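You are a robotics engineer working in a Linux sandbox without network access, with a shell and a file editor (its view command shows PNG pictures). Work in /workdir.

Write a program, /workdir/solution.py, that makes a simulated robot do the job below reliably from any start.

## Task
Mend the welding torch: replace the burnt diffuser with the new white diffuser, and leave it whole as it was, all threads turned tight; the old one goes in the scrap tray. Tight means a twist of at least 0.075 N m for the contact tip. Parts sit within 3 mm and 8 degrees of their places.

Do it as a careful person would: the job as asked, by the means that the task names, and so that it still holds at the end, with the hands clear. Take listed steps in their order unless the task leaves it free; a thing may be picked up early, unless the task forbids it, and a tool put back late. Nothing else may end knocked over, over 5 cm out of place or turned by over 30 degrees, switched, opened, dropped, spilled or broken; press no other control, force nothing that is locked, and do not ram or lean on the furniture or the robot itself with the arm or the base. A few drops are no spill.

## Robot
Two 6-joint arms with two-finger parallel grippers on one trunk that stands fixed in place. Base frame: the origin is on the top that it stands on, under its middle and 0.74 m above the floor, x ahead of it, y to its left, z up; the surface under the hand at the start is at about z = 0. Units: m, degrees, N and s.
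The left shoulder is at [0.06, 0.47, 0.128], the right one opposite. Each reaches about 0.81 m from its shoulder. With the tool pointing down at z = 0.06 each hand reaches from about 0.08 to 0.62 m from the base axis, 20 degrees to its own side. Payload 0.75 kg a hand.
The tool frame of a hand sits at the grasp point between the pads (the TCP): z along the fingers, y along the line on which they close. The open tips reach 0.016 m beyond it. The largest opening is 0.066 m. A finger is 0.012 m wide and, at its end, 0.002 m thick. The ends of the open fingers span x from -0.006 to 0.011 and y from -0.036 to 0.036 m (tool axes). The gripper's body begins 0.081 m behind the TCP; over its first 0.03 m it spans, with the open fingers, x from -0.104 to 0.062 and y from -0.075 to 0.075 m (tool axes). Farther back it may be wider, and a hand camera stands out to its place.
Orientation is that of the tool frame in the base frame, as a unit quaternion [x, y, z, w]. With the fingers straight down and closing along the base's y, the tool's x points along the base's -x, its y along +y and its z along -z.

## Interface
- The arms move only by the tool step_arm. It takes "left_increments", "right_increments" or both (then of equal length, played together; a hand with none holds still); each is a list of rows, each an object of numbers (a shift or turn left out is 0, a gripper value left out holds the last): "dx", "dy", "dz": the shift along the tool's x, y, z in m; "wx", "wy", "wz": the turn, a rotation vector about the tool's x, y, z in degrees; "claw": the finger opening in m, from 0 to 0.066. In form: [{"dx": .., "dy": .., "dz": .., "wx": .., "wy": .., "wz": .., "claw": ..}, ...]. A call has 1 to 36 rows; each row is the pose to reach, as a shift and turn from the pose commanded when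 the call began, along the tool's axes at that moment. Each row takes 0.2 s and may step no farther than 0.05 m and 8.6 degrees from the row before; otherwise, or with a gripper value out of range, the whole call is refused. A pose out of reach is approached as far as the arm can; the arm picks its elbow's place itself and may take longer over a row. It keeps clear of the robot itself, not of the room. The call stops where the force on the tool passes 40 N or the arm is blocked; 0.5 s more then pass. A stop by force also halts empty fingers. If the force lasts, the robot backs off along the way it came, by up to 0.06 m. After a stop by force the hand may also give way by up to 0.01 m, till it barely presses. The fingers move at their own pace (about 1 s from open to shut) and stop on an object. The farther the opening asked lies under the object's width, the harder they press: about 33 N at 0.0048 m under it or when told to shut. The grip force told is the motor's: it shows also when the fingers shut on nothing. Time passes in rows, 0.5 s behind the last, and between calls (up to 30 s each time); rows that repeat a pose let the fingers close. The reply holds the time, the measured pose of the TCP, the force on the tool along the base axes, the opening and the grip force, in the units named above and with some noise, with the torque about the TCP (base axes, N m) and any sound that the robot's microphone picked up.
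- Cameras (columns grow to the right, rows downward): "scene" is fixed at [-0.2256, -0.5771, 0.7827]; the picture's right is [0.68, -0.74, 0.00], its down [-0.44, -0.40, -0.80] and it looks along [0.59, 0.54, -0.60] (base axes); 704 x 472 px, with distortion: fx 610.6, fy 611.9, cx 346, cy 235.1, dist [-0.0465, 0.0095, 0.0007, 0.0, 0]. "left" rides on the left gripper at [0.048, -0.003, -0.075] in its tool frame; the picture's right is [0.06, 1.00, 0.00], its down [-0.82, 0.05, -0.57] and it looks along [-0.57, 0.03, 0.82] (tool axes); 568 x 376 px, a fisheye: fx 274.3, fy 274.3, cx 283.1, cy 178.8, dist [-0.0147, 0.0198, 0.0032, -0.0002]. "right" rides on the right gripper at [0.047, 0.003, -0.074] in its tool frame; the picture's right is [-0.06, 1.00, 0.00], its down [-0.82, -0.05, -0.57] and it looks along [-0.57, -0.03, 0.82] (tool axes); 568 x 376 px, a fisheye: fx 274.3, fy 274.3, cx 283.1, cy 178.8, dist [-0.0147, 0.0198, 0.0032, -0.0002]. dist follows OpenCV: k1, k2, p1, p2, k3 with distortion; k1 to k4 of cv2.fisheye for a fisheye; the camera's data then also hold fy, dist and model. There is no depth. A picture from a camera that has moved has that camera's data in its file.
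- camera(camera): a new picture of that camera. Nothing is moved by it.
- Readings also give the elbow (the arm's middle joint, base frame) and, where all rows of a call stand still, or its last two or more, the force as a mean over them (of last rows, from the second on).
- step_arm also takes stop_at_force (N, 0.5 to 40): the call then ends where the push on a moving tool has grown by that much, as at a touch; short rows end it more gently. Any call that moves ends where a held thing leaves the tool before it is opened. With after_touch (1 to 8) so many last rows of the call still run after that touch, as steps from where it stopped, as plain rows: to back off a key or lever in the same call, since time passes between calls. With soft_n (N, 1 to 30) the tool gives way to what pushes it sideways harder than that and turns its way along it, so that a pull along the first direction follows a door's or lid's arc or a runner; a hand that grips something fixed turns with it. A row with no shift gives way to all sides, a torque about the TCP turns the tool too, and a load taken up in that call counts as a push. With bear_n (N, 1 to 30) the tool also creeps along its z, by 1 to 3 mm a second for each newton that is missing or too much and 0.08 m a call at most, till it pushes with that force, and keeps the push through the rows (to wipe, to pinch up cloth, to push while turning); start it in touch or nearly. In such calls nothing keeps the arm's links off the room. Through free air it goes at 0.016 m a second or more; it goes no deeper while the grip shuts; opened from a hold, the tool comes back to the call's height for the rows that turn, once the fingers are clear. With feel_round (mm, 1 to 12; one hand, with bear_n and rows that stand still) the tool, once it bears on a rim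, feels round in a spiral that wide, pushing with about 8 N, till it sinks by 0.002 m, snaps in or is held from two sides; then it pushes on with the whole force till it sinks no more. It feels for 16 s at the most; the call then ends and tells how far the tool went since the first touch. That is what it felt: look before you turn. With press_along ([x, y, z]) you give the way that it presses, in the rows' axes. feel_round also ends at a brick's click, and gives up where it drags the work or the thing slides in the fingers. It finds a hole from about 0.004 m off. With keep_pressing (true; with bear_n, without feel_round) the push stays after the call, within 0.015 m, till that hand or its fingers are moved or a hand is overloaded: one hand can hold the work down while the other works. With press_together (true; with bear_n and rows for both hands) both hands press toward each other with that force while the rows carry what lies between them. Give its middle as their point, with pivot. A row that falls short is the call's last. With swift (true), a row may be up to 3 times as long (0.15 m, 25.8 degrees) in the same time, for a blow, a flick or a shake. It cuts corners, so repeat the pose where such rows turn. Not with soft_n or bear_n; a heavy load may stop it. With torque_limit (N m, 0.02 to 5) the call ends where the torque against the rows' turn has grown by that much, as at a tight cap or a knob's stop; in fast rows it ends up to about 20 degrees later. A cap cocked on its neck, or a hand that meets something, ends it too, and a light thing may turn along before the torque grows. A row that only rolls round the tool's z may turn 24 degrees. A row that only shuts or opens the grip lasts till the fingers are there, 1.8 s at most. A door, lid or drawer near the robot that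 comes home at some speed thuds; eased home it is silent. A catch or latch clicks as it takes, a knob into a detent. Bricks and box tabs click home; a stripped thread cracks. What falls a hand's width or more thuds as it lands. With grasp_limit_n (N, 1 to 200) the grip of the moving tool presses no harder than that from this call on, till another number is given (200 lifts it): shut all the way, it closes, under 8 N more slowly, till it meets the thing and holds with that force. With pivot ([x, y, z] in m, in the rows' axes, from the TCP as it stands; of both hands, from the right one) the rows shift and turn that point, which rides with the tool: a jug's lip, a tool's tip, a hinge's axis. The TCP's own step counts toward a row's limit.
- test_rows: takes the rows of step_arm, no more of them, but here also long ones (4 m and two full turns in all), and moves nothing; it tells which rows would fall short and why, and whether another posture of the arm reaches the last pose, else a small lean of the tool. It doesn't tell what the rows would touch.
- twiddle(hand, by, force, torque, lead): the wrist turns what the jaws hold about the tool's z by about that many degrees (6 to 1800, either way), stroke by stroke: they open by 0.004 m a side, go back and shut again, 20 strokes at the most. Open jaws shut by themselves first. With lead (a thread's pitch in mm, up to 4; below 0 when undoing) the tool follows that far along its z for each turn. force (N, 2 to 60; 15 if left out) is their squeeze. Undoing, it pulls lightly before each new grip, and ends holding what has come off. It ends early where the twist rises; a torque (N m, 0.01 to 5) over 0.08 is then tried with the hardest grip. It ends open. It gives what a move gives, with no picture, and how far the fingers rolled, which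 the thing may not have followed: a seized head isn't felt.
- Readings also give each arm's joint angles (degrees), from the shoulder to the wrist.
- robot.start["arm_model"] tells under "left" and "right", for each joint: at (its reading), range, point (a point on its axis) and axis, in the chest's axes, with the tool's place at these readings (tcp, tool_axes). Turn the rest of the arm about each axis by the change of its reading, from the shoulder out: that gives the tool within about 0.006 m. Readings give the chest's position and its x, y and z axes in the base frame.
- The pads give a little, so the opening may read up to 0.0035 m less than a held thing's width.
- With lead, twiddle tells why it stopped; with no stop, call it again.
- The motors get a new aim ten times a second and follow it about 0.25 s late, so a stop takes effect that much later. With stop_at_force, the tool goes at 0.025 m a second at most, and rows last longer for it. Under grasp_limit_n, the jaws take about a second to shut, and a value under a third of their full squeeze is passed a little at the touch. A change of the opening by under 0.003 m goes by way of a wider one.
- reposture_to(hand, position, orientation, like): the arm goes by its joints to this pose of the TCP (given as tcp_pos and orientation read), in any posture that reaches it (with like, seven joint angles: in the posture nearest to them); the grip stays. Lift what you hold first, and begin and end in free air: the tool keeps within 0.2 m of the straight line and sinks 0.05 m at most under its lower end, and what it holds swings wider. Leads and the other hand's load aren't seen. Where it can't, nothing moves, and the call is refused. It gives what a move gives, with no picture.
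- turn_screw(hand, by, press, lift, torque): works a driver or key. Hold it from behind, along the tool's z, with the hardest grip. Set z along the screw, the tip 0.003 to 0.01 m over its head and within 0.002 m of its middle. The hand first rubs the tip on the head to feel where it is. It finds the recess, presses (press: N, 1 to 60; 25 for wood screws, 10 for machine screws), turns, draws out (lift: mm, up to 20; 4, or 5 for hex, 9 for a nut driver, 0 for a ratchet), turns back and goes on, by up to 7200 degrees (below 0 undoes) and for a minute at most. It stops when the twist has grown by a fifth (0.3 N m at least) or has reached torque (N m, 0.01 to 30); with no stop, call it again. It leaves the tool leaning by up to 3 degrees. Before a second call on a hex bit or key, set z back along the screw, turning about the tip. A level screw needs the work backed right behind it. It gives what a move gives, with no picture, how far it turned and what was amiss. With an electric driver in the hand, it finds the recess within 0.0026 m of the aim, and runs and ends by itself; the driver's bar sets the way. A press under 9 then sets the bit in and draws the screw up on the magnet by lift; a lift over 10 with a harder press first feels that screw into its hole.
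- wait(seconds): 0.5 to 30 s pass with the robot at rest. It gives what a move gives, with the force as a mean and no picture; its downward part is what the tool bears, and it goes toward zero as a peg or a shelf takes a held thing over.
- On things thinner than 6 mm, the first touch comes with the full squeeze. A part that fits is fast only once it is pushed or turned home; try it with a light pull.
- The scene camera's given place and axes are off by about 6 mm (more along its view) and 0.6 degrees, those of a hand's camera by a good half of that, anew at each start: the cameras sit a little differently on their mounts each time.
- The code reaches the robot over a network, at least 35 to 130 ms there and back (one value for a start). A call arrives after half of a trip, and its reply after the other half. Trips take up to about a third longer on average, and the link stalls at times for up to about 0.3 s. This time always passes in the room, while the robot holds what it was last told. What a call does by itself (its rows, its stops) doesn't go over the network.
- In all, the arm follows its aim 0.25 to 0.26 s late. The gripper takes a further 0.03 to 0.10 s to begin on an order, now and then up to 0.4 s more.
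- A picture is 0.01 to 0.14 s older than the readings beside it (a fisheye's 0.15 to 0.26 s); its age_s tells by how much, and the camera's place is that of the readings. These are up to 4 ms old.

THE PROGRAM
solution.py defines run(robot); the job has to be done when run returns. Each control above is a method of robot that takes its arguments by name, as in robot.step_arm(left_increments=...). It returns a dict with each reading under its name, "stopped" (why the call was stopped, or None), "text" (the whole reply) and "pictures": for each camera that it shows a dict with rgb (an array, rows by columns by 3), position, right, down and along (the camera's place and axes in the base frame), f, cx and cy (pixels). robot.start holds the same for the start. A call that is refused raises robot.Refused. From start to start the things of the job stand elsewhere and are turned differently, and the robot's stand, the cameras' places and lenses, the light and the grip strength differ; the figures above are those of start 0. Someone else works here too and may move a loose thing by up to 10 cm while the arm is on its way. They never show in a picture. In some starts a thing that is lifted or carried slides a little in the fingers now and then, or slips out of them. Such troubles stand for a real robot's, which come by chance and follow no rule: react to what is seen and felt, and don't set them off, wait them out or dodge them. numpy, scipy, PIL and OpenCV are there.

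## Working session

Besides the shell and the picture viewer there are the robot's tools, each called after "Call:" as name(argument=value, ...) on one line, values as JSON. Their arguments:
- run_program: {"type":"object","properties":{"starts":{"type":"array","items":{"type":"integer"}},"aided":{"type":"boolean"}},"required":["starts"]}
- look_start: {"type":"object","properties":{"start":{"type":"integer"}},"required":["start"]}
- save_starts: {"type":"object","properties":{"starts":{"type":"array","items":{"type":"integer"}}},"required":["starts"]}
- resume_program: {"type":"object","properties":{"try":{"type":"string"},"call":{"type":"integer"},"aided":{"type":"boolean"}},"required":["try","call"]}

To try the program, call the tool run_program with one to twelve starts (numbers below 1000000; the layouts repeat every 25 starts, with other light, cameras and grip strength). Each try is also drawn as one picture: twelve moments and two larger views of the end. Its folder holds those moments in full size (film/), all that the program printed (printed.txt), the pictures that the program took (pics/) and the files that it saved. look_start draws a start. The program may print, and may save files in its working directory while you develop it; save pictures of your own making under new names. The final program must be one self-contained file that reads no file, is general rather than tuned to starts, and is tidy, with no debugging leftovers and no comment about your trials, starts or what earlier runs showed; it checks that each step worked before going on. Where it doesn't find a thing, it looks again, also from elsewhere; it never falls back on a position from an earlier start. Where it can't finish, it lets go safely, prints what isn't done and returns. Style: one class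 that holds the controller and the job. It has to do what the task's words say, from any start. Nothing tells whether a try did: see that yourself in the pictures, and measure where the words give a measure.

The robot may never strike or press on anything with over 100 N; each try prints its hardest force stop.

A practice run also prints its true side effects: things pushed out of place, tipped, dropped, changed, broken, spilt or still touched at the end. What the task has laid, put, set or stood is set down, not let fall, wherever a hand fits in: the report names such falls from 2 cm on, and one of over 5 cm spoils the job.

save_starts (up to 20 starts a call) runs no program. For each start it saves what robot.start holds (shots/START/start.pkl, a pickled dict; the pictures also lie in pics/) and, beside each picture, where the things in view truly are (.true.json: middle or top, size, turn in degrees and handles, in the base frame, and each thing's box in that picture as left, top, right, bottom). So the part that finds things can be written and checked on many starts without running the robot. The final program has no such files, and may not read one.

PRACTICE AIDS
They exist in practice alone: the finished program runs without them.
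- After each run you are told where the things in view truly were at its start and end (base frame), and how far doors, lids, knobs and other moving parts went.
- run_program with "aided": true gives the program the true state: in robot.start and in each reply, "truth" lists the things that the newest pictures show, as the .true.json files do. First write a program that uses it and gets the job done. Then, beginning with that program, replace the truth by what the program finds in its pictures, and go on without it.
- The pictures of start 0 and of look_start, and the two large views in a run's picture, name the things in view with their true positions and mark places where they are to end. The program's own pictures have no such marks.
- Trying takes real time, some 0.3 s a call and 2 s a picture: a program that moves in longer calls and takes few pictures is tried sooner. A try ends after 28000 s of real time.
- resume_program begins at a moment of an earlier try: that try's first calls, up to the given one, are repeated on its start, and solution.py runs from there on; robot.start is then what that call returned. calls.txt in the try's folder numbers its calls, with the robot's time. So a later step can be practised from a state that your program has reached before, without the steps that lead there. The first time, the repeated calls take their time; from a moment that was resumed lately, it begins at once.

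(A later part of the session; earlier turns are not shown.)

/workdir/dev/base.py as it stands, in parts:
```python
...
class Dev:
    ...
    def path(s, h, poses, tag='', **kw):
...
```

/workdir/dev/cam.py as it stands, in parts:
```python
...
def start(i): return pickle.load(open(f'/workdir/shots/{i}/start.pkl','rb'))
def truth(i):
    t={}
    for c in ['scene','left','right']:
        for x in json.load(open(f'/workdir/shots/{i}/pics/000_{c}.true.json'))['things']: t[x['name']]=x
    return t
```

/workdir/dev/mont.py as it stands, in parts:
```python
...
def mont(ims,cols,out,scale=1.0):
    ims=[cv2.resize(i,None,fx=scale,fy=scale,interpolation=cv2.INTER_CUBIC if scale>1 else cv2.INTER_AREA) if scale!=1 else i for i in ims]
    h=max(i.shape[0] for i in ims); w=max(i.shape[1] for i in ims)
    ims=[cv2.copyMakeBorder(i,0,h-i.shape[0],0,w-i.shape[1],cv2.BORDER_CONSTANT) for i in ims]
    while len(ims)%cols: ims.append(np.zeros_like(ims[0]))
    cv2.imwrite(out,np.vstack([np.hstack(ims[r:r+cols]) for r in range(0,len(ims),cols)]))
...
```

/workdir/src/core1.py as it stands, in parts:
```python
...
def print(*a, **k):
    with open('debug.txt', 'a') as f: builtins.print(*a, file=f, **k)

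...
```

```bash
cd /workdir; cat src/core0.py; cat src/core1.py; cat dev/e8.py; cat dev/t1.py; cat dev/cam.py; cat dev/mont.py
```

```text
import os, pickle, time
from types import SimpleNamespace
import cv2
import numpy as np
np.set_printoptions(precision=4, suppress=True, linewidth=200)
HANDS = ("left", "right")
JOINTS = [0, 1, 3, 4, 5, 6]
SLACK = np.radians([0.22, 0.85, 0.45, 0.12, 0.22, 0.22])
BLUE = np.array([-1.0, 0.0, 1.0]); GREY = np.array([0.3, 0.59, 0.11]); RED = np.array([1.0, 0.0, 0.0]); NOT_GREEN = np.array([2.0, -2.0, 0.0])
UP = np.array([0.0, 0.0, 1.0])

def rot(v): return cv2.Rodrigues(np.asarray(v, float))[0]
def rotvec(R): return cv2.Rodrigues(np.ascontiguousarray(R[:3, :3]))[0].ravel()
def frame(p=(0, 0, 0), R=np.eye(3)):
    T = np.eye(4); T[:3, :3] = R; T[:3, 3] = p
    return T
def nudge(x): return frame(x[3:6], rot(x[:3]))
def apply(T, P): return np.asarray(P) @ T[:3, :3].T + T[:3, 3]
inv = np.linalg.inv
def gap(A, B): return np.r_[rotvec(B[:3, :3] @ A[:3, :3].T), B[:3, 3] - A[:3, 3]]
def tool(p, heading, lean=0.0):
    return frame(p, rot([0, 0, np.radians(heading)]) @ rot([0, -np.radians(lean), 0]) @ np.diag([-1.0, 1, -1]))
def shifted(T, d):
    return frame(T[:3, 3] + d, T[:3, :3])

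class Core:
    def __init__(self, robot):
        self.robot = robot; self.now = robot.start; self.log = []
        self.arms = {h: self.describe_arm(h) for h in HANDS}
        self.top = 'nozzle'
    def describe_arm(self, hand):
        start = self.robot.start; model = start["arm_model"][hand]; chest = np.array(start["chest position"])
        axes = np.array(model["axis"], float)[JOINTS]
        arm = SimpleNamespace(name=hand, at=np.radians(model["at"])[JOINTS], points=np.array(model["point"])[JOINTS] + chest,
                              axes=axes / np.linalg.norm(axes, axis=1)[:, None], limits=np.radians(model["range"])[JOINTS],
                              rest=frame(np.array(model["tcp"]) + chest, rot(rotvec(np.array(model["tool_axes"]).T))))
        arm.error = np.zeros(15)
        arm.cov = np.diag(np.r_[np.radians([1.5, 1.5, 1.5, 2.5, 2, 2]), [0.005] * 3, [0.0005] * 3, [0.008, 0.008, 0.003]] ** 2)
        arm.aim = self.read_pose(arm); arm.seen_at = self.joints(arm); arm.base = np.eye(4)
        arm.mount = inv(self.read_pose(arm)) @ self.camera_pose(start["pictures"][hand])
        return arm
    def read_pose(self, arm):
        q = np.array(self.now[arm.name + "_orientation"], float); n = np.linalg.norm(q[:3])
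        return frame(self.now[arm.name + "_tcp_pos"], rot(q[:3] / n * 2 * np.arctan2(n, q[3])))
    def joints(self, arm):
        q = np.radians(self.now[arm.name + "_joint angles"])[JOINTS]
        T, J = self.forward(arm, q); w = np.r_[[1 / 0.001] * 3, [1 / 0.00005] * 3]; A = J * w[:, None]
        return q + np.linalg.solve(A.T @ A + np.eye(6) / 0.0005 ** 2, A.T @ (w * gap(T, self.read_pose(arm))))
    @staticmethod
    def camera_pose(pic):
        return frame(pic["position"], rot(rotvec(np.array([pic["right"], pic["down"], pic["along"]]).T)))
    @staticmethod
    def forward(arm, q):
        T = np.eye(4); points, axes = [], []
        for p, a, d in zip(arm.points, arm.axes, q - arm.at):
            points.append(apply(T, p)); axes.append(T[:3, :3] @ a); R = rot(a * d); T = T @ frame(p - R @ p, R)
        T = T @ arm.rest; axes = np.array(axes)
        return T, np.vstack([axes.T, np.cross(axes, T[:3, 3] - np.array(points)).T])
    def true_pose(self, arm, q=None, error=None):
        q = self.joints(arm) if q is None else q; e = arm.error if error is None else error
        return frame(e[12:]) @ arm.base @ self.forward(arm, q + e[:6])[0] @ nudge(e[6:12])
    def solve(self, arm, T, q):
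        e = arm.error; goal = inv(frame(e[12:]) @ arm.base) @ T @ inv(nudge(e[6:12])); w = np.array([0.2] * 3 + [1.0] * 3)
        for _ in range(60):
            at, J = self.forward(arm, q + e[:6]); miss = w * gap(at, goal)
            if np.linalg.norm(miss) < 2e-5: return q
            A = J * w[:, None]; dq = np.linalg.solve(A.T @ A + 2e-5 * np.eye(6), A.T @ miss)
            q = np.clip(q + dq * min(1, 0.4 / np.abs(dq).max()), arm.limits[:, 0], arm.limits[:, 1])
        return None
    # motion
    def call(self, name, **kw):
        rep = getattr(self.robot, name)(**kw)
        if "left_tcp_pos" in rep: self.now = rep
        return rep
    def play(self, arm, qs, claw=None, **kw):
        for i in range(0, len(qs), 36):
            rows = []
            for q in qs[i:i + 36]:
                T = self.forward(arm, q)[0]; D = inv(arm.aim) @ T
                rows.append(dict(zip(("dx", "dy", "dz", "wx", "wy", "wz"), map(float, np.r_[D[:3, 3], np.degrees(rotvec(D))]))))
                if claw is not None: rows[-1]["claw"] = claw
            rep = self.call("step_arm", **{arm.name + "_increments": rows}, **kw); arm.aim = T
            if rep["stopped"]:
                arm.aim = self.read_pose(arm); break
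        return rep
    def line(self, arm, T, step=0.03, q=None):
        if q is None:
            q = self.joints(arm)
            for _ in range(3):
                at, J = self.forward(arm, q); q = q + np.linalg.solve(J, gap(at, arm.aim))
        A = self.true_pose(arm, q); d = gap(A, T)
        n = int(np.ceil(max(np.linalg.norm(d[3:]) / step, np.degrees(np.linalg.norm(d[:3])) / 7.5, 0.01))); qs = []
        for k in range(1, n + 1):
            q = self.solve(arm, frame(A[:3, 3] + d[3:] * k / n, rot(d[:3] * k / n) @ A[:3, :3]), q)
            if q is None: raise RuntimeError('out of reach')
            qs.append(q)
        return qs
    def dither(self, q, amps=(2.0, 1.7, 1.45, 1.25, 1.1, 0.95, 0.8, 0.6), rep=1):
        return [q + SLACK * a * (-1) ** i for i, a in enumerate(amps) for _ in range(rep)] + [q]
    def move(self, arm, T, step=0.03, claw=None, **kw):
        return self.play(arm, self.line(arm, T, step), claw, **kw)
    def place(self, arm, T, step=0.03, claw=None, tol=0.0005, **dk):
        for i in range(3):
            qs = self.line(arm, T, step); rep = self.play(arm, qs + self.dither(qs[-1], **dk), claw); arm.aim = self.read_pose(arm)
            g = gap(self.true_pose(arm), T); print('   place', i, np.degrees(g[:3]).round(2), (g[3:] * 1e3).round(1), np.degrees(self.joints(arm) - qs[-1]).round(2))
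            if np.linalg.norm(g[3:]) < tol or rep['stopped']: break
    def grip(self, arm, claw, n=1, **kw):
        return self.call('step_arm', **{arm.name + '_increments': [dict(claw=claw)] * n}, **kw)
    # vision
    @staticmethod
    def project(pic, P):
        k = pic["dist"]; r = np.hypot(P[..., 0], P[..., 1]) + 1e-12; t = np.arctan2(r, P[..., 2]); t2 = t * t
        s = t * (1 + t2 * (k[0] + t2 * (k[1] + t2 * (k[2] + t2 * k[3])))) / r
        return np.stack([pic["f"] * P[..., 0] * s + pic["cx"], pic["fy"] * P[..., 1] * s + pic["cy"]], -1)
    def snap(self, arm, tag=''):
        rep = self.call("camera", camera=arm.name); pic = dict(rep["pictures"][arm.name])
        self.log.append(dict(tag=tag, hand=arm.name, pic=dict(pic), now={k: v for k, v in self.now.items() if k != 'pictures'}, truth=rep.get('truth'), tool=self.true_pose(arm), cam=self.true_pose(arm) @ arm.mount))
        pic["smooth"] = cv2.GaussianBlur(pic["rgb"].astype(np.float32), (0, 0), 0.6)
        w = self.now[arm.name + '_grip_width'] / 2; m = np.zeros(pic['rgb'].shape[:2], np.uint8)
        for s in (-1, 1):
            P = np.array([[x, s * (w + y), z] for z, xs, ys in ((0.018, (-.008, .011), (-.002, .005)), (-0.02, (-.018, .018), (-.002, .016)), (-0.05, (-.028, .028), (-.002, .03)), (-0.065, (-.03, .03), (-.002, .03))) for x in xs for y in ys])
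            cv2.fillConvexPoly(m, cv2.convexHull(self.project(pic, apply(inv(arm.mount), P)).astype(np.int32)), 1)
        yy, xx = np.mgrid[:376, :568]; m[(np.hypot(xx - 283, yy - 185) > 295) | (yy > 340)] = 1
        pic['hidden'] = cv2.dilate(m, np.ones((9, 9), np.uint8)) > 0
        return pic
    @staticmethod
    def ring(c, r, n, colour, sign=1, fine=0):
        a = np.arange(n) * 2 * np.pi / n; N = np.c_[np.cos(a), np.sin(a), 0 * a]
        return np.c_[c + r * N, sign * N, np.cross(UP, N), np.tile(colour, (n, 1)), np.full(n, fine)]
    @staticmethod
    def edge(a, b, out, n, colour, fine=0):
        a, b = np.array(a, float), np.array(b, float); t = (np.arange(n)[:, None] + 1) / (n + 1)
        return np.c_[a + (b - a) * t, np.tile(np.r_[out, (b - a) / np.linalg.norm(b - a), colour, fine], (n, 1))]
    def box(self, eye, x0, x1, y0, y1, hx, hy, colour, n, fine=0, base=0.0):
        E = []
        for x, s in ((x0, -1), (x1, 1)):
            z = base if s * (eye[0] - x) > 0 else hx; E.append(self.edge([x, y0, z], [x, y1, z], [s, 0, 0], n[0], colour, fine))
        for y, s in ((y0, -1), (y1, 1)):
            z = base if s * (eye[1] - y) > 0 else hy; E.append(self.edge([x0, y, z], [x1, y, z], [0, s, 0], n[1], colour, fine))
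        return E
    def fixture_edges(self, eye):
        E = self.box(eye, -.0448, .0448, -.11, .0396, .008, .008, BLUE, (24, 15)) + self.box(eye, -.085, -.015, .097, .3037, .014, .003, NOT_GREEN, (16, 8))
        E += [self.ring([x, y, .0092], .0037, 8, RED, 1, 1) for x in (-.033, .033) for y in (-.0986, .028)]
        E += [self.ring([-.05, .2003, .0142], .0077, 16, GREY, 1, 1), self.ring([-.05, .2003, .0142], .0042, 8, GREY, -1, 1)]
        for y in (.1401, .2003, .2605): E += self.box(eye, -.083, -.0694, y - .0273, y + .0273, .0142, .0142, GREY, (6, 3), 2, .0142)
        if self.top == 'nozzle': E += [self.ring([0, 0, .187], .010, 24, RED, 1, 2), self.ring([0, 0, .187], .00785, 24, GREY, -1, 1)]
        return np.vstack(E)
    def find_edges(self, pic, E, C, reach):
        P = apply(C, E[:, :3]); uv = self.project(pic, P)
        t = self.project(pic, P + 1e-4 * E[:, 6:9] @ C[:3, :3].T) - uv; n = np.c_[t[:, 1], -t[:, 0]]; n /= np.linalg.norm(n, axis=1)[:, None] + 1e-12
        n *= np.sign(((self.project(pic, P + 1e-4 * E[:, 3:6] @ C[:3, :3].T) - uv) * n).sum(1))[:, None]
        s = np.arange(-reach - 1, reach + 1.01, 0.5); pts = (uv[:, None] + n[:, None] * s[:, None]).astype(np.float32)
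        prof = (cv2.remap(pic["smooth"], pts[..., 0], pts[..., 1], cv2.INTER_CUBIC, borderMode=cv2.BORDER_REPLICATE) * E[:, None, 9:12]).sum(-1)
        g = prof[:, :-2] - prof[:, 2:]; s = s[1:-1]; k = np.argmax(g[:, 1:-1] * np.exp(-0.5 * (s[1:-1] / reach) ** 2), 1) + 1; i = np.arange(len(E))
        a, b, c = g[i, k - 1], g[i, k], g[i, k + 1]; off = s[k] + 0.25 * (a - c) / np.minimum(a - 2 * b + c, -1e-6)
        iu = np.clip(uv.astype(int), 0, [567, 375]); vis = (uv > 3).all(1) & (uv < [564, 372]).all(1) & ~pic['hidden'][iu[:, 1], iu[:, 0]]
        return uv + n * np.clip(off, -reach, reach)[:, None], n, vis & (b > 6) & (b >= a) & (b >= c), vis
    def fit(self, pic, E, view, cov, reaches, x=None):
        x = np.zeros(len(cov)) if x is None else x; prior = inv(cov)
        for reach, fine in reaches:
            m, n, ok, vis = self.find_edges(pic, E, view(x), reach); ok &= E[:, 12] <= fine
            f = lambda x: ((self.project(pic, apply(view(x), E[ok, :3])) - m[ok]) * n[ok]).sum(1)
            r = f(x); J = np.array([(f(x + 1e-6 * e) - r) / 1e-6 for e in np.eye(len(x))]).T; dx = np.zeros(len(x))
            for scale in (1, 0.6, 0.35, 0.2, 0.2):
                w = 1 / (1 + ((r + J @ dx) / (scale * reach)) ** 2) ** 1.5 / (0.5 * reach) ** 2
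                info = prior + (J.T * w) @ J; dx = np.linalg.solve(info, -prior @ x - (J.T * w) @ r)
            x = x + dx
        return x, inv(info), int((np.abs(f(x)) < 0.8).sum()), int(vis.sum())
    def coarse(self, pic, C, W):
        img = pic['smooth']; blue = np.clip((img[..., 2] - img[..., 0]) / (img.sum(-1) + 10) * 6 - .6, 0, 1); lum = img @ GREY
        tab = np.median(lum[(img[..., 1] > img[..., 0] * 1.08) & (img[..., 1] > img[..., 2] * 1.05)]); dark = np.clip((tab * .8 - lum) / (tab * .15), 0, 1) * (1 - blue); S = 0
        for ch, (x0, x1, y0, y1, z) in ((blue, (-.045, .045, -.11, .04, .006)), (dark, (-.085, -.015, .1, .3, .01))):
            X, Y = np.meshgrid(np.arange(x0 - .0175, x1 + .02, .005), np.arange(y0 - .0175, y1 + .02, .005)); w = np.where((X > x0) & (X < x1) & (Y > y0) & (Y < y1), 1., -1.).ravel()
            big = cv2.copyMakeBorder(((ch - .5) * ~pic['hidden']).astype(np.float32), 2 * W, 2 * W, 2 * W, 2 * W, cv2.BORDER_CONSTANT, value=0)
            uv = np.round(self.project(pic, apply(inv(C), np.c_[X.ravel(), Y.ravel(), np.full(X.size, z)]))).astype(int) + W
            t = np.zeros((376 + 2 * W, 568 + 2 * W), np.float32); ok = (uv >= 0).all(1) & (uv < t.shape[::-1]).all(1)
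            np.add.at(t, (uv[ok, 1], uv[ok, 0]), w[ok]); S = S + cv2.matchTemplate(big, t, cv2.TM_CCORR)
        j, i = np.unravel_index(np.argmax(S), S.shape)
        return np.array([j - W, W - i, 0, 0, 0, 0]) / pic['f']
    def look(self, arm, tag=''):
        pic = self.snap(arm, tag); q = self.joints(arm); moved = np.abs(q - arm.seen_at).max(); arm.seen_at = q
        arm.cov = arm.cov + np.diag(np.r_[[np.radians(0.04 + 0.15 * min(moved, 1))] * 6, np.zeros(6), [0.0002 + 0.0008 * min(moved, 1)] * 3] ** 2)
        C = self.true_pose(arm, q) @ arm.mount
        def change(e):
            D = inv(C) @ self.true_pose(arm, q, arm.error + e) @ arm.mount
            return np.r_[rotvec(D), D[:3, 3]]
        H = np.array([change(1e-4 * e) / 1e-4 for e in np.eye(15)]).T; S = H @ arm.cov @ H.T
        rough = np.trace(S[:3, :3]) > np.radians(1.5) ** 2
        x = self.coarse(pic, C, 50) if rough else None
        reaches = [(14, 0), (10, 0)] * int(rough) + [(7, 0), (6, 1), (4, 2), (3, 2), (2, 2), (2, 2)]
        x, post, good, vis = self.fit(pic, self.fixture_edges(C[:3, 3]), lambda x: inv(C @ nudge(x)), S, reaches, x)
        K = arm.cov @ H.T @ inv(S); arm.error = arm.error + K @ x; arm.cov = arm.cov - K @ (S - post) @ K.T
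        pic['pose'] = self.true_pose(arm, q) @ arm.mount; self.log[-1].update(cam=pic['pose'], tool=self.true_pose(arm, q))
        print(f'look {len(self.log)-1} {tag} {arm.name} {good}/{vis} d', np.degrees(x[:3]).round(2), (x[3:] * 1e3).round(1), 'tcp', self.true_pose(arm, q)[:3, 3])
        return pic
    def show(self, arm, tag=''):
        h = arm.name; n = self.now; T = self.true_pose(arm)
        print(f"{tag:8s} t={n['time_s']:.1f} p={(T[:3,3]*1e3).round(1)} z={T[:3,2].round(3)} F={n[h+'_wrist_force']} T={n[h+'_wrist_torque']} w={n[h+'_grip_width']} gf={n[h+'_gripper_force']} stop={n['stopped']}")
        extra = [l for l in n['text'].split('\n') if not l.startswith(('left_', 'right_', 'chest', 'time_s', 'left joints', 'right joints'))]
        if extra: print('        ', extra)
    def save(self): pickle.dump(self.log, open('log.pkl', 'wb'))

import builtins
def print(*a, **k):
    with open('debug.txt', 'a') as f: builtins.print(*a, file=f, **k)

class Dev(Core):
    def __init__(self, robot, resume=None):
        self.n = 0
        if 'arm_model' in robot.start and resume is None:
            super().__init__(robot)
        else:
            self.robot = robot; self.log = []; self.__dict__.update(pickle.load(open(resume, 'rb')))
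    def call(self, name, **kw):
        rep = super().call(name, **kw); self.n += 1
        return rep
    def mark(self, tag):
        pickle.dump({k: v for k, v in self.__dict__.items() if k not in ('robot', 'log')}, open(f'state_{tag}.pkl', 'wb')); print('MARK', tag, 'call', self.n)
    def calibrate(self, arm):
        pic = self.snap(arm, 'fingers'); pic['hidden'][:] = False; w = self.now[arm.name + '_grip_width']; E = []
        G = np.array([[-.002, -.0001, .016], [-.0208, .0052, -.0358], [.0076, 0, .016], [.0083, .003, .0136], [.0162, .0202, -.0258]])
        for s in (-1, 1):
            P = (G + [0, w / 2, 0]) * [1, s, 1]
            E += [self.edge(P[0], P[1], [-.3, -s, 0], 20, -GREY), self.edge(P[0], P[2], [0, -s, 0.1], 6, -GREY), self.edge(P[3], P[4], [1, s * .3, .5], 16, -GREY)]
        x, post, good, vis = self.fit(pic, np.vstack(E), lambda x: inv(arm.mount @ nudge(x)), np.diag([.004] * 3 + [.002, .002, .004]) ** 2, [(r, 0) for r in (25, 18, 12, 8, 5, 3, 2, 1.5, 1.5)])
        arm.mount = arm.mount @ nudge(x); print('fingers', good, vis, np.degrees(x[:3]), x[3:] * 1e3)
    def aim_joints(self, arm):
        q = self.joints(arm)
        for _ in range(3):
            at, J = self.forward(arm, q); q = q + np.linalg.solve(J, gap(at, arm.aim))
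        return q
    def sync(self, arm, T=None):
        A = self.read_pose(arm) if T is None else self.forward(arm, self.solve(arm, T, self.joints(arm)))[0]
        v = rotvec(A); a = np.linalg.norm(v); t0 = self.now['time_s']
        self.call('reposture_to', hand=arm.name, position=[float(x) for x in A[:3, 3]], orientation=[float(x) for x in np.r_[v / a * np.sin(a / 2), np.cos(a / 2)]])
        arm.aim = A; print('sync', round(self.now['time_s'] - t0, 1), np.degrees(self.aim_joints(arm) - self.joints(arm)).round(2)); self.show(arm)
    def play(self, arm, qs, claw=None, **kw):
        q0 = self.joints(arm); u0 = self.aim_joints(arm); rep = super().play(arm, qs, claw, **kw)
        if not hasattr(arm, 'band'): arm.band = np.radians([[-.2, -2.0, -1.0, -.12, -.3, -.2], [.2, 0.0, 0.1, .12, .3, .2]])
        if not rep['stopped'] and not kw:
            q = self.joints(arm); t = qs[-1] - q; last = qs[-1] - (qs[-2] if len(qs) > 1 else u0); went = q - q0
            for j in range(6):
                if abs(went[j]) > np.radians(0.06) and went[j] * last[j] > 0 and abs(went[j]) < np.radians(8): arm.band[int(went[j] > 0), j] = t[j]
                arm.band[0, j] = min(arm.band[0, j], t[j]); arm.band[1, j] = max(arm.band[1, j], t[j])
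        return rep
    def settle(self, arm, T, tol=0.0004, ztol=0.001, tries=8, point=np.zeros(3), atol=0.7):
        for i in range(tries + 1):
            q = self.joints(arm); u = self.aim_joints(arm); A = self.true_pose(arm, q); g = gap(A, T); miss = apply(T, point) - apply(A, point)
            print('   settle', i, np.degrees(g[:3]).round(2), (miss * 1e3).round(2), 'tension', np.degrees(u - q).round(2), np.degrees(arm.band).round(2).ravel())
            straight = np.linalg.norm(g[:3]) < np.radians(atol)
            if np.linalg.norm(miss[:2]) < tol and abs(miss[2]) < ztol and (straight or i > 2): return True
            if i == tries: return False
            dq = self.solve(arm, T, q) - q
            if straight or i > 1:
                J = np.array([(apply(self.true_pose(arm, q + 1e-4 * e), point) - apply(A, point)) / 1e-4 for e in np.eye(6)[:3]]).T
                dq = np.r_[np.linalg.solve(J, miss), 0, 0, 0]
            need = np.abs(dq) > np.radians([.03, .06, .06, .05, .05, .3]); mid = arm.band.mean(0); half = (arm.band[1] - arm.band[0]) / 2
            u = np.where(need, q + dq * 0.9 + np.where(dq > 0, arm.band[1], arm.band[0]), q + np.clip(u - q, mid - 0.5 * half, mid + 0.5 * half))
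            self.play(arm, [u])
    def place(self, arm, T, step=0.03, claw=None, **kw):
        self.move(arm, T, step, claw); return self.settle(arm, T, **kw)
    def lift(self, arm, dz, step=0.01):
        A = self.true_pose(arm); T = shifted(A, [0, 0, dz]); q = self.joints(arm); qs = self.line(arm, T, step, q=q)
        return self.glide(arm, qs)
    def glide(self, arm, qs, claw=None, **kw):
        q = self.joints(arm); t = self.aim_joints(arm) - q; us = []; prev = q
        for p in qs:
            d = p - prev; prev = p; t = np.where(d > 2e-4, arm.band[1], np.where(d < -2e-4, arm.band[0], t)); us.append(p + t)
        return self.play(arm, us, claw, **kw)
    def go(self, arm, T, step=0.03, claw=None, **kw):
        return self.glide(arm, self.line(arm, T, step, q=self.joints(arm)), claw, **kw)
def run(robot):
    d = Dev(robot)
    T = np.array([t for t in robot.start['truth'] if t['name'] == 'gas nozzle'][0]['centre']) * [1, 1, 0]
    for a in d.arms.values(): a.base = frame(-T)
    L, R = d.arms['left'], d.arms['right']
    def tr(tag):
        print('   truth', tag, [(t['name'], (np.array(t['centre']) - T).round(4).tolist(), t.get('tilt'), t.get('yaw')) for t in (d.now.get('truth') or []) if 'centre' in t and ('tip' in t['name'] or 'diff' in t['name'] or 'nozzle' in t['name'])])
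    def tz(name): return [t for t in d.now['truth'] if t['name'] == name][0]['centre'][2]
    def roll(arm, deg, dz=0.0, claw=None, **kw):
        n = int(np.ceil(abs(deg) / 23)); u = d.aim_joints(arm); rows = []
        # rows relative to the call's start; rotation vectors may exceed 180
        for k in range(1, n + 1):
            rows.append(dict(wz=-deg * k / n, **({'claw': claw} if claw is not None else {})))
        rep = d.call('step_arm', **{arm.name + '_increments': rows}, **kw); arm.aim = arm.aim @ frame(R=rot([0, 0, -np.radians(deg)]))
        if rep['stopped']: arm.aim = d.read_pose(arm)
    try:
        for a in (L, R): d.calibrate(a); d.sync(a)
        d.move(L, tool([-0.05, 0.25, 0.28], 0))
        d.move(R, tool([-0.05, -0.12, 0.27], 30, 10)); d.look(R)
        d.move(R, tool([-0.04, -0.13, 0.2], 70, 25)); d.look(R)
        d.move(R, tool([-0.05, -0.2, 0.2], 70, 25))
        d.move(L, tool([-0.02, 0.10, 0.28], 0)); d.look(L)
        d.move(L, tool([-0.01, 0.03, 0.24], -60, 0)); d.look(L)
        d.place(L, tool([0, 0, 0.215], -60, 0), tries=3); d.look(L)
        d.go(L, tool([0, 0, 0.16], -60, 0), step=0.015); d.settle(L, tool([0, 0, 0.155], -60, 0), tries=3); d.show(L)
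        d.grip(L, 0.0, 2); d.show(L, 'grip')
        for z in (0.17, 0.19, 0.255):
            d.go(L, tool([0, 0, z], -60, 0), step=0.01); d.show(L, str(z))
            if d.now['stopped']: return
        d.top = None; d.look(L, 'nozzle lifted'); tr('')
        d.go(L, tool([-0.05, 0.26, 0.25], -60, 0)); d.place(L, tool([-0.05, 0.2605, 0.12], -60, 0), tries=2); d.look(L, 'over peg'); tr('')
        d.place(L, tool([-0.05, 0.2605, 0.085], -60, 0), tries=4)
        for z in (0.072, 0.066):
            d.go(L, tool([-0.05, 0.2605, z], -60, 0), step=0.004); d.show(L, str(z))
        d.grip(L, 0.05, 1); d.lift(L, 0.07, 0.02); d.look(L, 'parked'); tr('')
        d.go(L, tool([-0.05, 0.2, 0.25], -60, 0)); d.go(L, tool([0, 0, 0.25], -60, 0))
        d.place(L, tool([0, 0, 0.21], -60, 0), tries=2); d.look(L, 'over tip'); tr('')
        roll(L, -120); d.look(L, 'rolled'); d.show(L)
        d.go(L, tool([0, 0, 0.18], -180, 0), step=0.01, claw=0.026); d.settle(L, tool([0, 0, 0.173], -180, 0), tries=4); d.look(L, 'at tip')
        d.mark('b')
        for i in range(12):
            d.grip(L, 0.0, 1); d.show(L, 'grip')
            roll(L, 120); d.show(L, 'roll'); roll(L, 120); d.show(L, 'roll'); d.snap(L); tr(''); z0 = tz('contact tip'); A = d.true_pose(L)
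            if i >= 2:
                u = d.aim_joints(L); d.go(L, shifted(A, [0, 0, 0.006]), step=0.003); d.show(L, 'pull'); d.snap(L); tr('')
                if tz('contact tip') - z0 > 0.002: break
                d.play(L, [u])
            d.grip(L, 0.026, 1); roll(L, -120); roll(L, -120)
            d.settle(L, tool([0, 0, 0.173 + z0 - 0.163], -180, 0), tries=2, tol=0.001)
        d.mark('c')
        d.go(L, tool([0, 0, 0.225], 60, 0), step=0.01); d.look(L, 'tip lifted'); tr('')
        roll(L, -120); d.look(L, 'tip lifted'); tr('')
        d.move(R, tool([-0.015, -0.06, 0.16], 70, 65)); d.look(R, 'side')
        d.move(R, tool([-0.015, -0.045, 0.19], 70, 70)); d.look(R, 'side')
        d.move(R, tool([-0.03, -0.12, 0.17], 70, 50))
        d.go(L, tool([-0.05, 0.2, 0.25], -60, 0))
        d.move(R, tool([-0.008, -0.02, 0.19], 70, 20)); d.look(R, 'top')
        d.place(R, tool([0, 0, 0.18], 70, 20), tries=2); d.look(R, 'top')
        d.go(R, tool([0, 0, 0.15], 70, 20), step=0.01, claw=0.04); d.settle(R, tool([0, 0, 0.146], 70, 20), tries=3); d.look(R, 'at diffuser')
        d.mark('d')
        d.grip(R, 0.0, 1); d.show(R, 'grip'); d.go(R, tool([0, 0, 0.2], 70, 20), step=0.005); d.show(R); d.look(R, 'diffuser lifted'); tr('')
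        d.go(R, tool([-0.05, -0.2, 0.2], 70, 20))
        d.go(L, tool([0, 0.0, 0.25], -60, 0)); d.place(L, tool([0, 0.0, 0.21], -60, 0), tries=2); d.look(L, 'bare')
        d.go(L, tool([0.01, -0.02, 0.195], -60, 0)); d.look(L, 'bare')
        d.go(L, tool([-0.01, 0.03, 0.19], -60, 50)); d.look(L, 'bare')
        d.mark('e')
    finally: d.save()
import sys; sys.path.insert(0,'/workdir/dev')
import pickle, time
exec(open('/workdir/src/a_head.py').read())
FINGER_OUTLINE=np.array([[x,y,z] for z,xs,ys in ((0.017,(-.003,.009),(-.0005,.003)),(-0.03,(-.02,.018),(0,.022)),(-0.06,(-.028,.028),(0,.03))) for x in xs for y in ys])
exec('class V:\n'+open('/workdir/src/c_vision.py').read())
from mont import mont
def overlay(v,pic,things,names,scale=3,box=None):
    E=v.expected_edges(pic,things,names)
    im=cv2.resize(pic['rgb'][...,::-1],None,fx=scale,fy=scale,interpolation=cv2.INTER_CUBIC)
    numbers,drawn=v.draw(pic,things)
    for d in drawn[1:]:
        if d.colour is None: cv2.polylines(im,[np.int32((d.pixels+.5)*scale-.5)],True,(255,0,255),1)
    for n in names:
        E=v.expected_edges(pic,things,[n])
        if not len(E): continue
        uv=v.project(pic,apply(things[n],E[:,:3]))
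        for p,o in zip(uv,E[:,3:5]): 
            c=(p+.5)*scale-.5; cv2.line(im,tuple(np.int32(c.round())),tuple(np.int32((c+o*3).round())),(0,0,255),1)
    cs,_=cv2.findContours(cv2.resize(np.uint8(pic['hidden']),None,fx=scale,fy=scale,interpolation=cv2.INTER_NEAREST),cv2.RETR_LIST,cv2.CHAIN_APPROX_NONE); cv2.drawContours(im,cs,-1,(0,255,0),1)
    return im if box is None else im[box[1]*scale:box[3]*scale,box[0]*scale:box[2]*scale]
if __name__=='__main__':
    L=pickle.load(open('/workdir/runs/010_start20/log.pkl','rb')); v=V(); ims=[]
    for k,box in ((3,(150,0,420,260)),(2,(230,0,500,260)),(12,(100,0,370,260)),(32,(170,0,440,260))):
        e=L[k]; v.now=e['now']; arm=SimpleNamespace(name=e['hand']); v.mount=lambda a: inv(e['tool'])@e['cam']
        pic=v.develop(arm,e['pic']); P={'base':STILL,'tray':frame((-.05,-.24,0)),'torch':STILL}
        if k<7: P['nozzle']=frame((0,0,.103))
        elif k<20: P['old diffuser']=frame((0,0,.125)); P['tip']=frame((0,0,.14))
        else: P['old diffuser']=frame((0.001,0,.18))
        t=time.time(); ims.append(overlay(v,pic,{n:inv(e['cam'])@p for n,p in P.items()},list(P),3,box)); print(time.time()-t)
    mont(ims,2,'/workdir/v/a.png')
import numpy as np, cv2, pickle, json, glob
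from scipy.spatial.transform import Rotation as Rot
np.set_printoptions(precision=4, suppress=True, linewidth=200)
def camRp(c):
    R=np.array([c['right'],c['down'],c['along']],float).T
    u,_,v=np.linalg.svd(R); return u@v,np.array(c['position'],float)
def proj(c,P,R=None,p=None):
    if R is None: R,p=camRp(c)
    q=(np.asarray(P,float)-p)@R; k=c['dist']
    if c['model']=='fisheye':
        r=np.hypot(q[...,0],q[...,1])+1e-12; t=np.arctan2(r,q[...,2]); t2=t*t
        s=t*(1+t2*(k[0]+t2*(k[1]+t2*(k[2]+t2*k[3]))))/r
        x,y=q[...,0]*s,q[...,1]*s
    else:
        a,b=q[...,0]/q[...,2],q[...,1]/q[...,2]; r2=a*a+b*b; g=1+r2*(k[0]+r2*(k[1]+r2*k[4]))
        x=a*g+2*k[2]*a*b+k[3]*(r2+2*a*a); y=b*g+k[2]*(r2+2*b*b)+2*k[3]*a*b
    return np.stack([c['f']*x+c['cx'],c['fy']*y+c['cy']],-1)
def rect(c,z,x0,x1,y0,y1,res=0.0005,R=None,p=None):
    xs=np.arange(x1,x0,-res); ys=np.arange(y1,y0,-res)
    X,Y=np.meshgrid(xs,ys,indexing='ij'); uv=proj(c,np.stack([X,Y,np.full_like(X,z)],-1),R,p).astype(np.float32)
    return cv2.remap(c['rgb'][...,::-1].copy(),uv[...,0],uv[...,1],cv2.INTER_CUBIC)
def grid(im,x0,x1,y0,y1,res,step=0.02):
    for x in np.arange(np.ceil(x0/step)*step,x1,step):
        r=int(round((x1-x)/res)); cv2.line(im,(0,r),(8,r),(0,255,255),1); cv2.putText(im,f'{x*1000:.0f}',(10,r+4),0,.35,(0,255,255),1)
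    for y in np.arange(np.ceil(y0/step)*step,y1,step):
        r=int(round((y1-y)/res)); cv2.line(im,(r,0),(r,8),(0,255,255),1); cv2.putText(im,f'{y*1000:.0f}',(r-10,18),0,.35,(0,255,255),1)
    return im
def start(i): return pickle.load(open(f'/workdir/shots/{i}/start.pkl','rb'))
def truth(i):
    t={}
    for c in ['scene','left','right']:
        for x in json.load(open(f'/workdir/shots/{i}/pics/000_{c}.true.json'))['things']: t[x['name']]=x
    return t
import sys,cv2,numpy as np
def mont(ims,cols,out,scale=1.0):
    ims=[cv2.resize(i,None,fx=scale,fy=scale,interpolation=cv2.INTER_CUBIC if scale>1 else cv2.INTER_AREA) if scale!=1 else i for i in ims]
    h=max(i.shape[0] for i in ims); w=max(i.shape[1] for i in ims)
    ims=[cv2.copyMakeBorder(i,0,h-i.shape[0],0,w-i.shape[1],cv2.BORDER_CONSTANT) for i in ims]
    while len(ims)%cols: ims.append(np.zeros_like(ims[0]))
    cv2.imwrite(out,np.vstack([np.hstack(ims[r:r+cols]) for r in range(0,len(ims),cols)]))
if __name__=='__main__':
    mont([cv2.imread(f) for f in sys.argv[4:]],int(sys.argv[1]),sys.argv[3],float(sys.argv[2]))
```

View /workdir/start0/pics/000_scene.png

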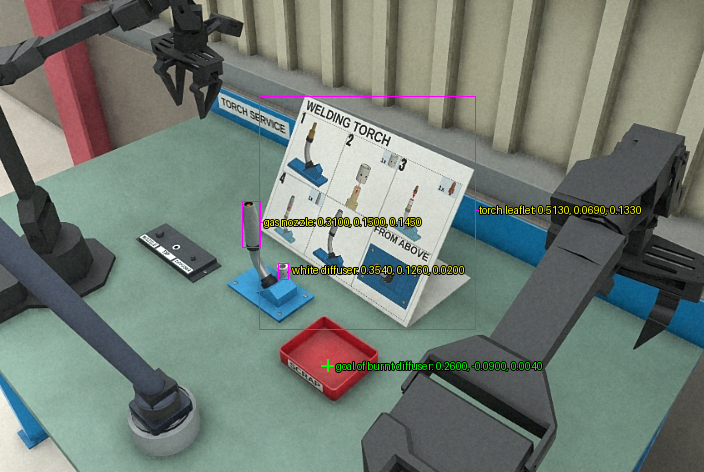

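View /workdir/start0/pics/000_left.png

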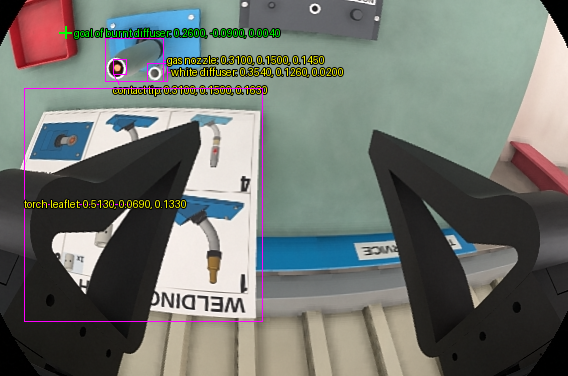

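```bash
cd /workdir; cat > /tmp/m.py <<'E'
import sys; sys.path.insert(0,'/workdir/dev')
from cam import *; from mont import mont
mont([start(i)['pictures']['scene']['rgb'][...,::-1].copy() for i in range(25)],5,'v/a.png',0.55)
mont([start(i)['pictures']['left']['rgb'][...,::-1].copy() for i in range(25)],5,'v/b.png',0.65)
for i in range(25):
    s=start(i); t=truth(i); print(i,s['left_tcp_pos'],s['right_tcp_pos'],t['gas nozzle']['centre'][:2],s['pictures']['scene']['position'], s['chest position'])
E
python3 /tmp/m.py
```

```text
0 [0.3096, 0.2824, 0.3366] [0.3006, -0.47, 0.3257] [0.31, 0.15] [-0.2256 -0.5771  0.7827] [-0.0, 0.0001, 0.128]
1 [0.2612, 0.1271, 0.3354] [0.2682, -0.1119, 0.3355] [0.31, 0.05] [-0.2365 -0.3184  0.7975] [0.0002, 0.0001, 0.128]
2 [0.2824, 0.2145, 0.3638] [0.3005, -0.4699, 0.3267] [0.31, 0.15] [-0.3907 -0.6266  0.6684] [-0.0, 0.0001, 0.128]
3 [0.2669, 0.114, 0.3359] [0.2737, -0.098, 0.3357] [0.36, 0.05] [-0.1433  0.4101  0.6276] [0.0001, -0.0001, 0.1281]
4 [0.298, 0.1924, 0.3363] [0.3003, -0.47, 0.3267] [0.36, 0.1] [-0.3157  0.5327  1.148 ] [-0.0001, -0.0001, 0.1281]
5 [0.3008, 0.4699, 0.3325] [0.2802, -0.217, 0.3367] [0.36, -0.05] [-0.1097  0.495   0.9376] [-0.0001, 0.0001, 0.128]
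6 [0.3022, 0.1864, 0.337] [0.3006, -0.4702, 0.3263] [0.31, 0.1] [-0.2485  0.4747  0.6464] [0.0001, 0.0, 0.1278]
7 [0.3007, 0.4698, 0.3313] [0.2632, -0.1231, 0.3361] [0.26, 0.0] [-0.1691  0.5652  0.8847] [-0.0002, 0.0002, 0.1278]
8 [0.2655, 0.1177, 0.3362] [0.2743, -0.0951, 0.3351] [0.26, 0.05] [-0.1066 -0.57    0.7293] [0.0001, -0.0, 0.128]
9 [0.3004, 0.4701, 0.3322] [0.2667, -0.1155, 0.3363] [0.31, 0.0] [-0.1737  0.6299  0.8114] [0.0, -0.0, 0.1279]
10 [0.258, 0.1342, 0.3362] [0.3004, -0.4698, 0.3261] [0.26, 0.05] [-0.1552 -0.5578  0.9005] [0.0001, 0.0, 0.1279]
11 [0.2641, 0.1198, 0.336] [0.277, -0.0877, 0.3351] [0.21, 0.05] [-0.3344 -0.4442  0.7301] [-0.0, 0.0, 0.1281]
12 [0.2987, 0.1913, 0.3366] [0.3007, -0.4697, 0.326] [0.36, 0.1] [-0.0112 -0.6725  0.8689] [0.0002, 0.0001, 0.1281]
13 [0.3006, 0.4698, 0.3337] [0.258, -0.1317, 0.3367] [0.26, 0.0] [-0.2762  0.5507  0.8267] [0.0, 0.0001, 0.1279]
14 [0.2557, 0.1374, 0.3362] [0.3006, -0.47, 0.3257] [0.26, 0.1] [-0.5295  0.757   0.822 ] [-0.0001, -0.0002, 0.128]
15 [0.2952, 0.1968, 0.3361] [0.3005, -0.47, 0.3264] [0.21, 0.05] [-0.2719  0.5476  0.6583] [-0.0, 0.0001, 0.1282]
16 [0.3002, 0.4702, 0.331] [0.2659, -0.1177, 0.3353] [0.31, 0.0] [-0.2461  0.979   0.9192] [0.0002, -0.0001, 0.1279]
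17 [0.2936, 0.4005, 0.3376] [0.3006, -0.4703, 0.3261] [0.26, 0.15] [-0.4041 -0.357   0.9254] [0.0, 0.0001, 0.1281]
18 [0.3006, 0.4704, 0.3311] [0.2576, -0.1333, 0.3357] [0.26, 0.0] [-0.2493 -0.3623  0.8479] [0.0, 0.0, 0.1281]
19 [0.2643, 0.1207, 0.336] [0.277, -0.0868, 0.335] [0.36, 0.05] [-0.28   -0.4481  0.6954] [-0.0001, -0.0002, 0.1279]
20 [0.308, 0.1751, 0.3356] [0.3004, -0.4702, 0.3257] [0.31, 0.05] [-0.3812 -0.5678  0.7161] [0.0001, 0.0001, 0.1278]
21 [0.2932, 0.1998, 0.3363] [0.3005, -0.4699, 0.3259] [0.31, 0.1] [-0.1852  0.2876  0.9686] [0.0001, -0.0, 0.128]
22 [0.2755, 0.3944, 0.3373] [0.3003, -0.4699, 0.3263] [0.26, 0.15] [-0.2787 -0.7382  0.6946] [-0.0001, 0.0001, 0.128]
23 [0.2776, 0.2208, 0.3366] [0.3008, -0.4697, 0.3259] [0.26, 0.1] [-0.2134  0.2436  0.9363] [-0.0, -0.0001, 0.1281]
24 [0.2545, 0.1398, 0.3361] [0.3004, -0.4704, 0.3266] [0.36, 0.05] [-0.2377  0.3767  0.789 ] [0.0001, 0.0001, 0.1281]
```

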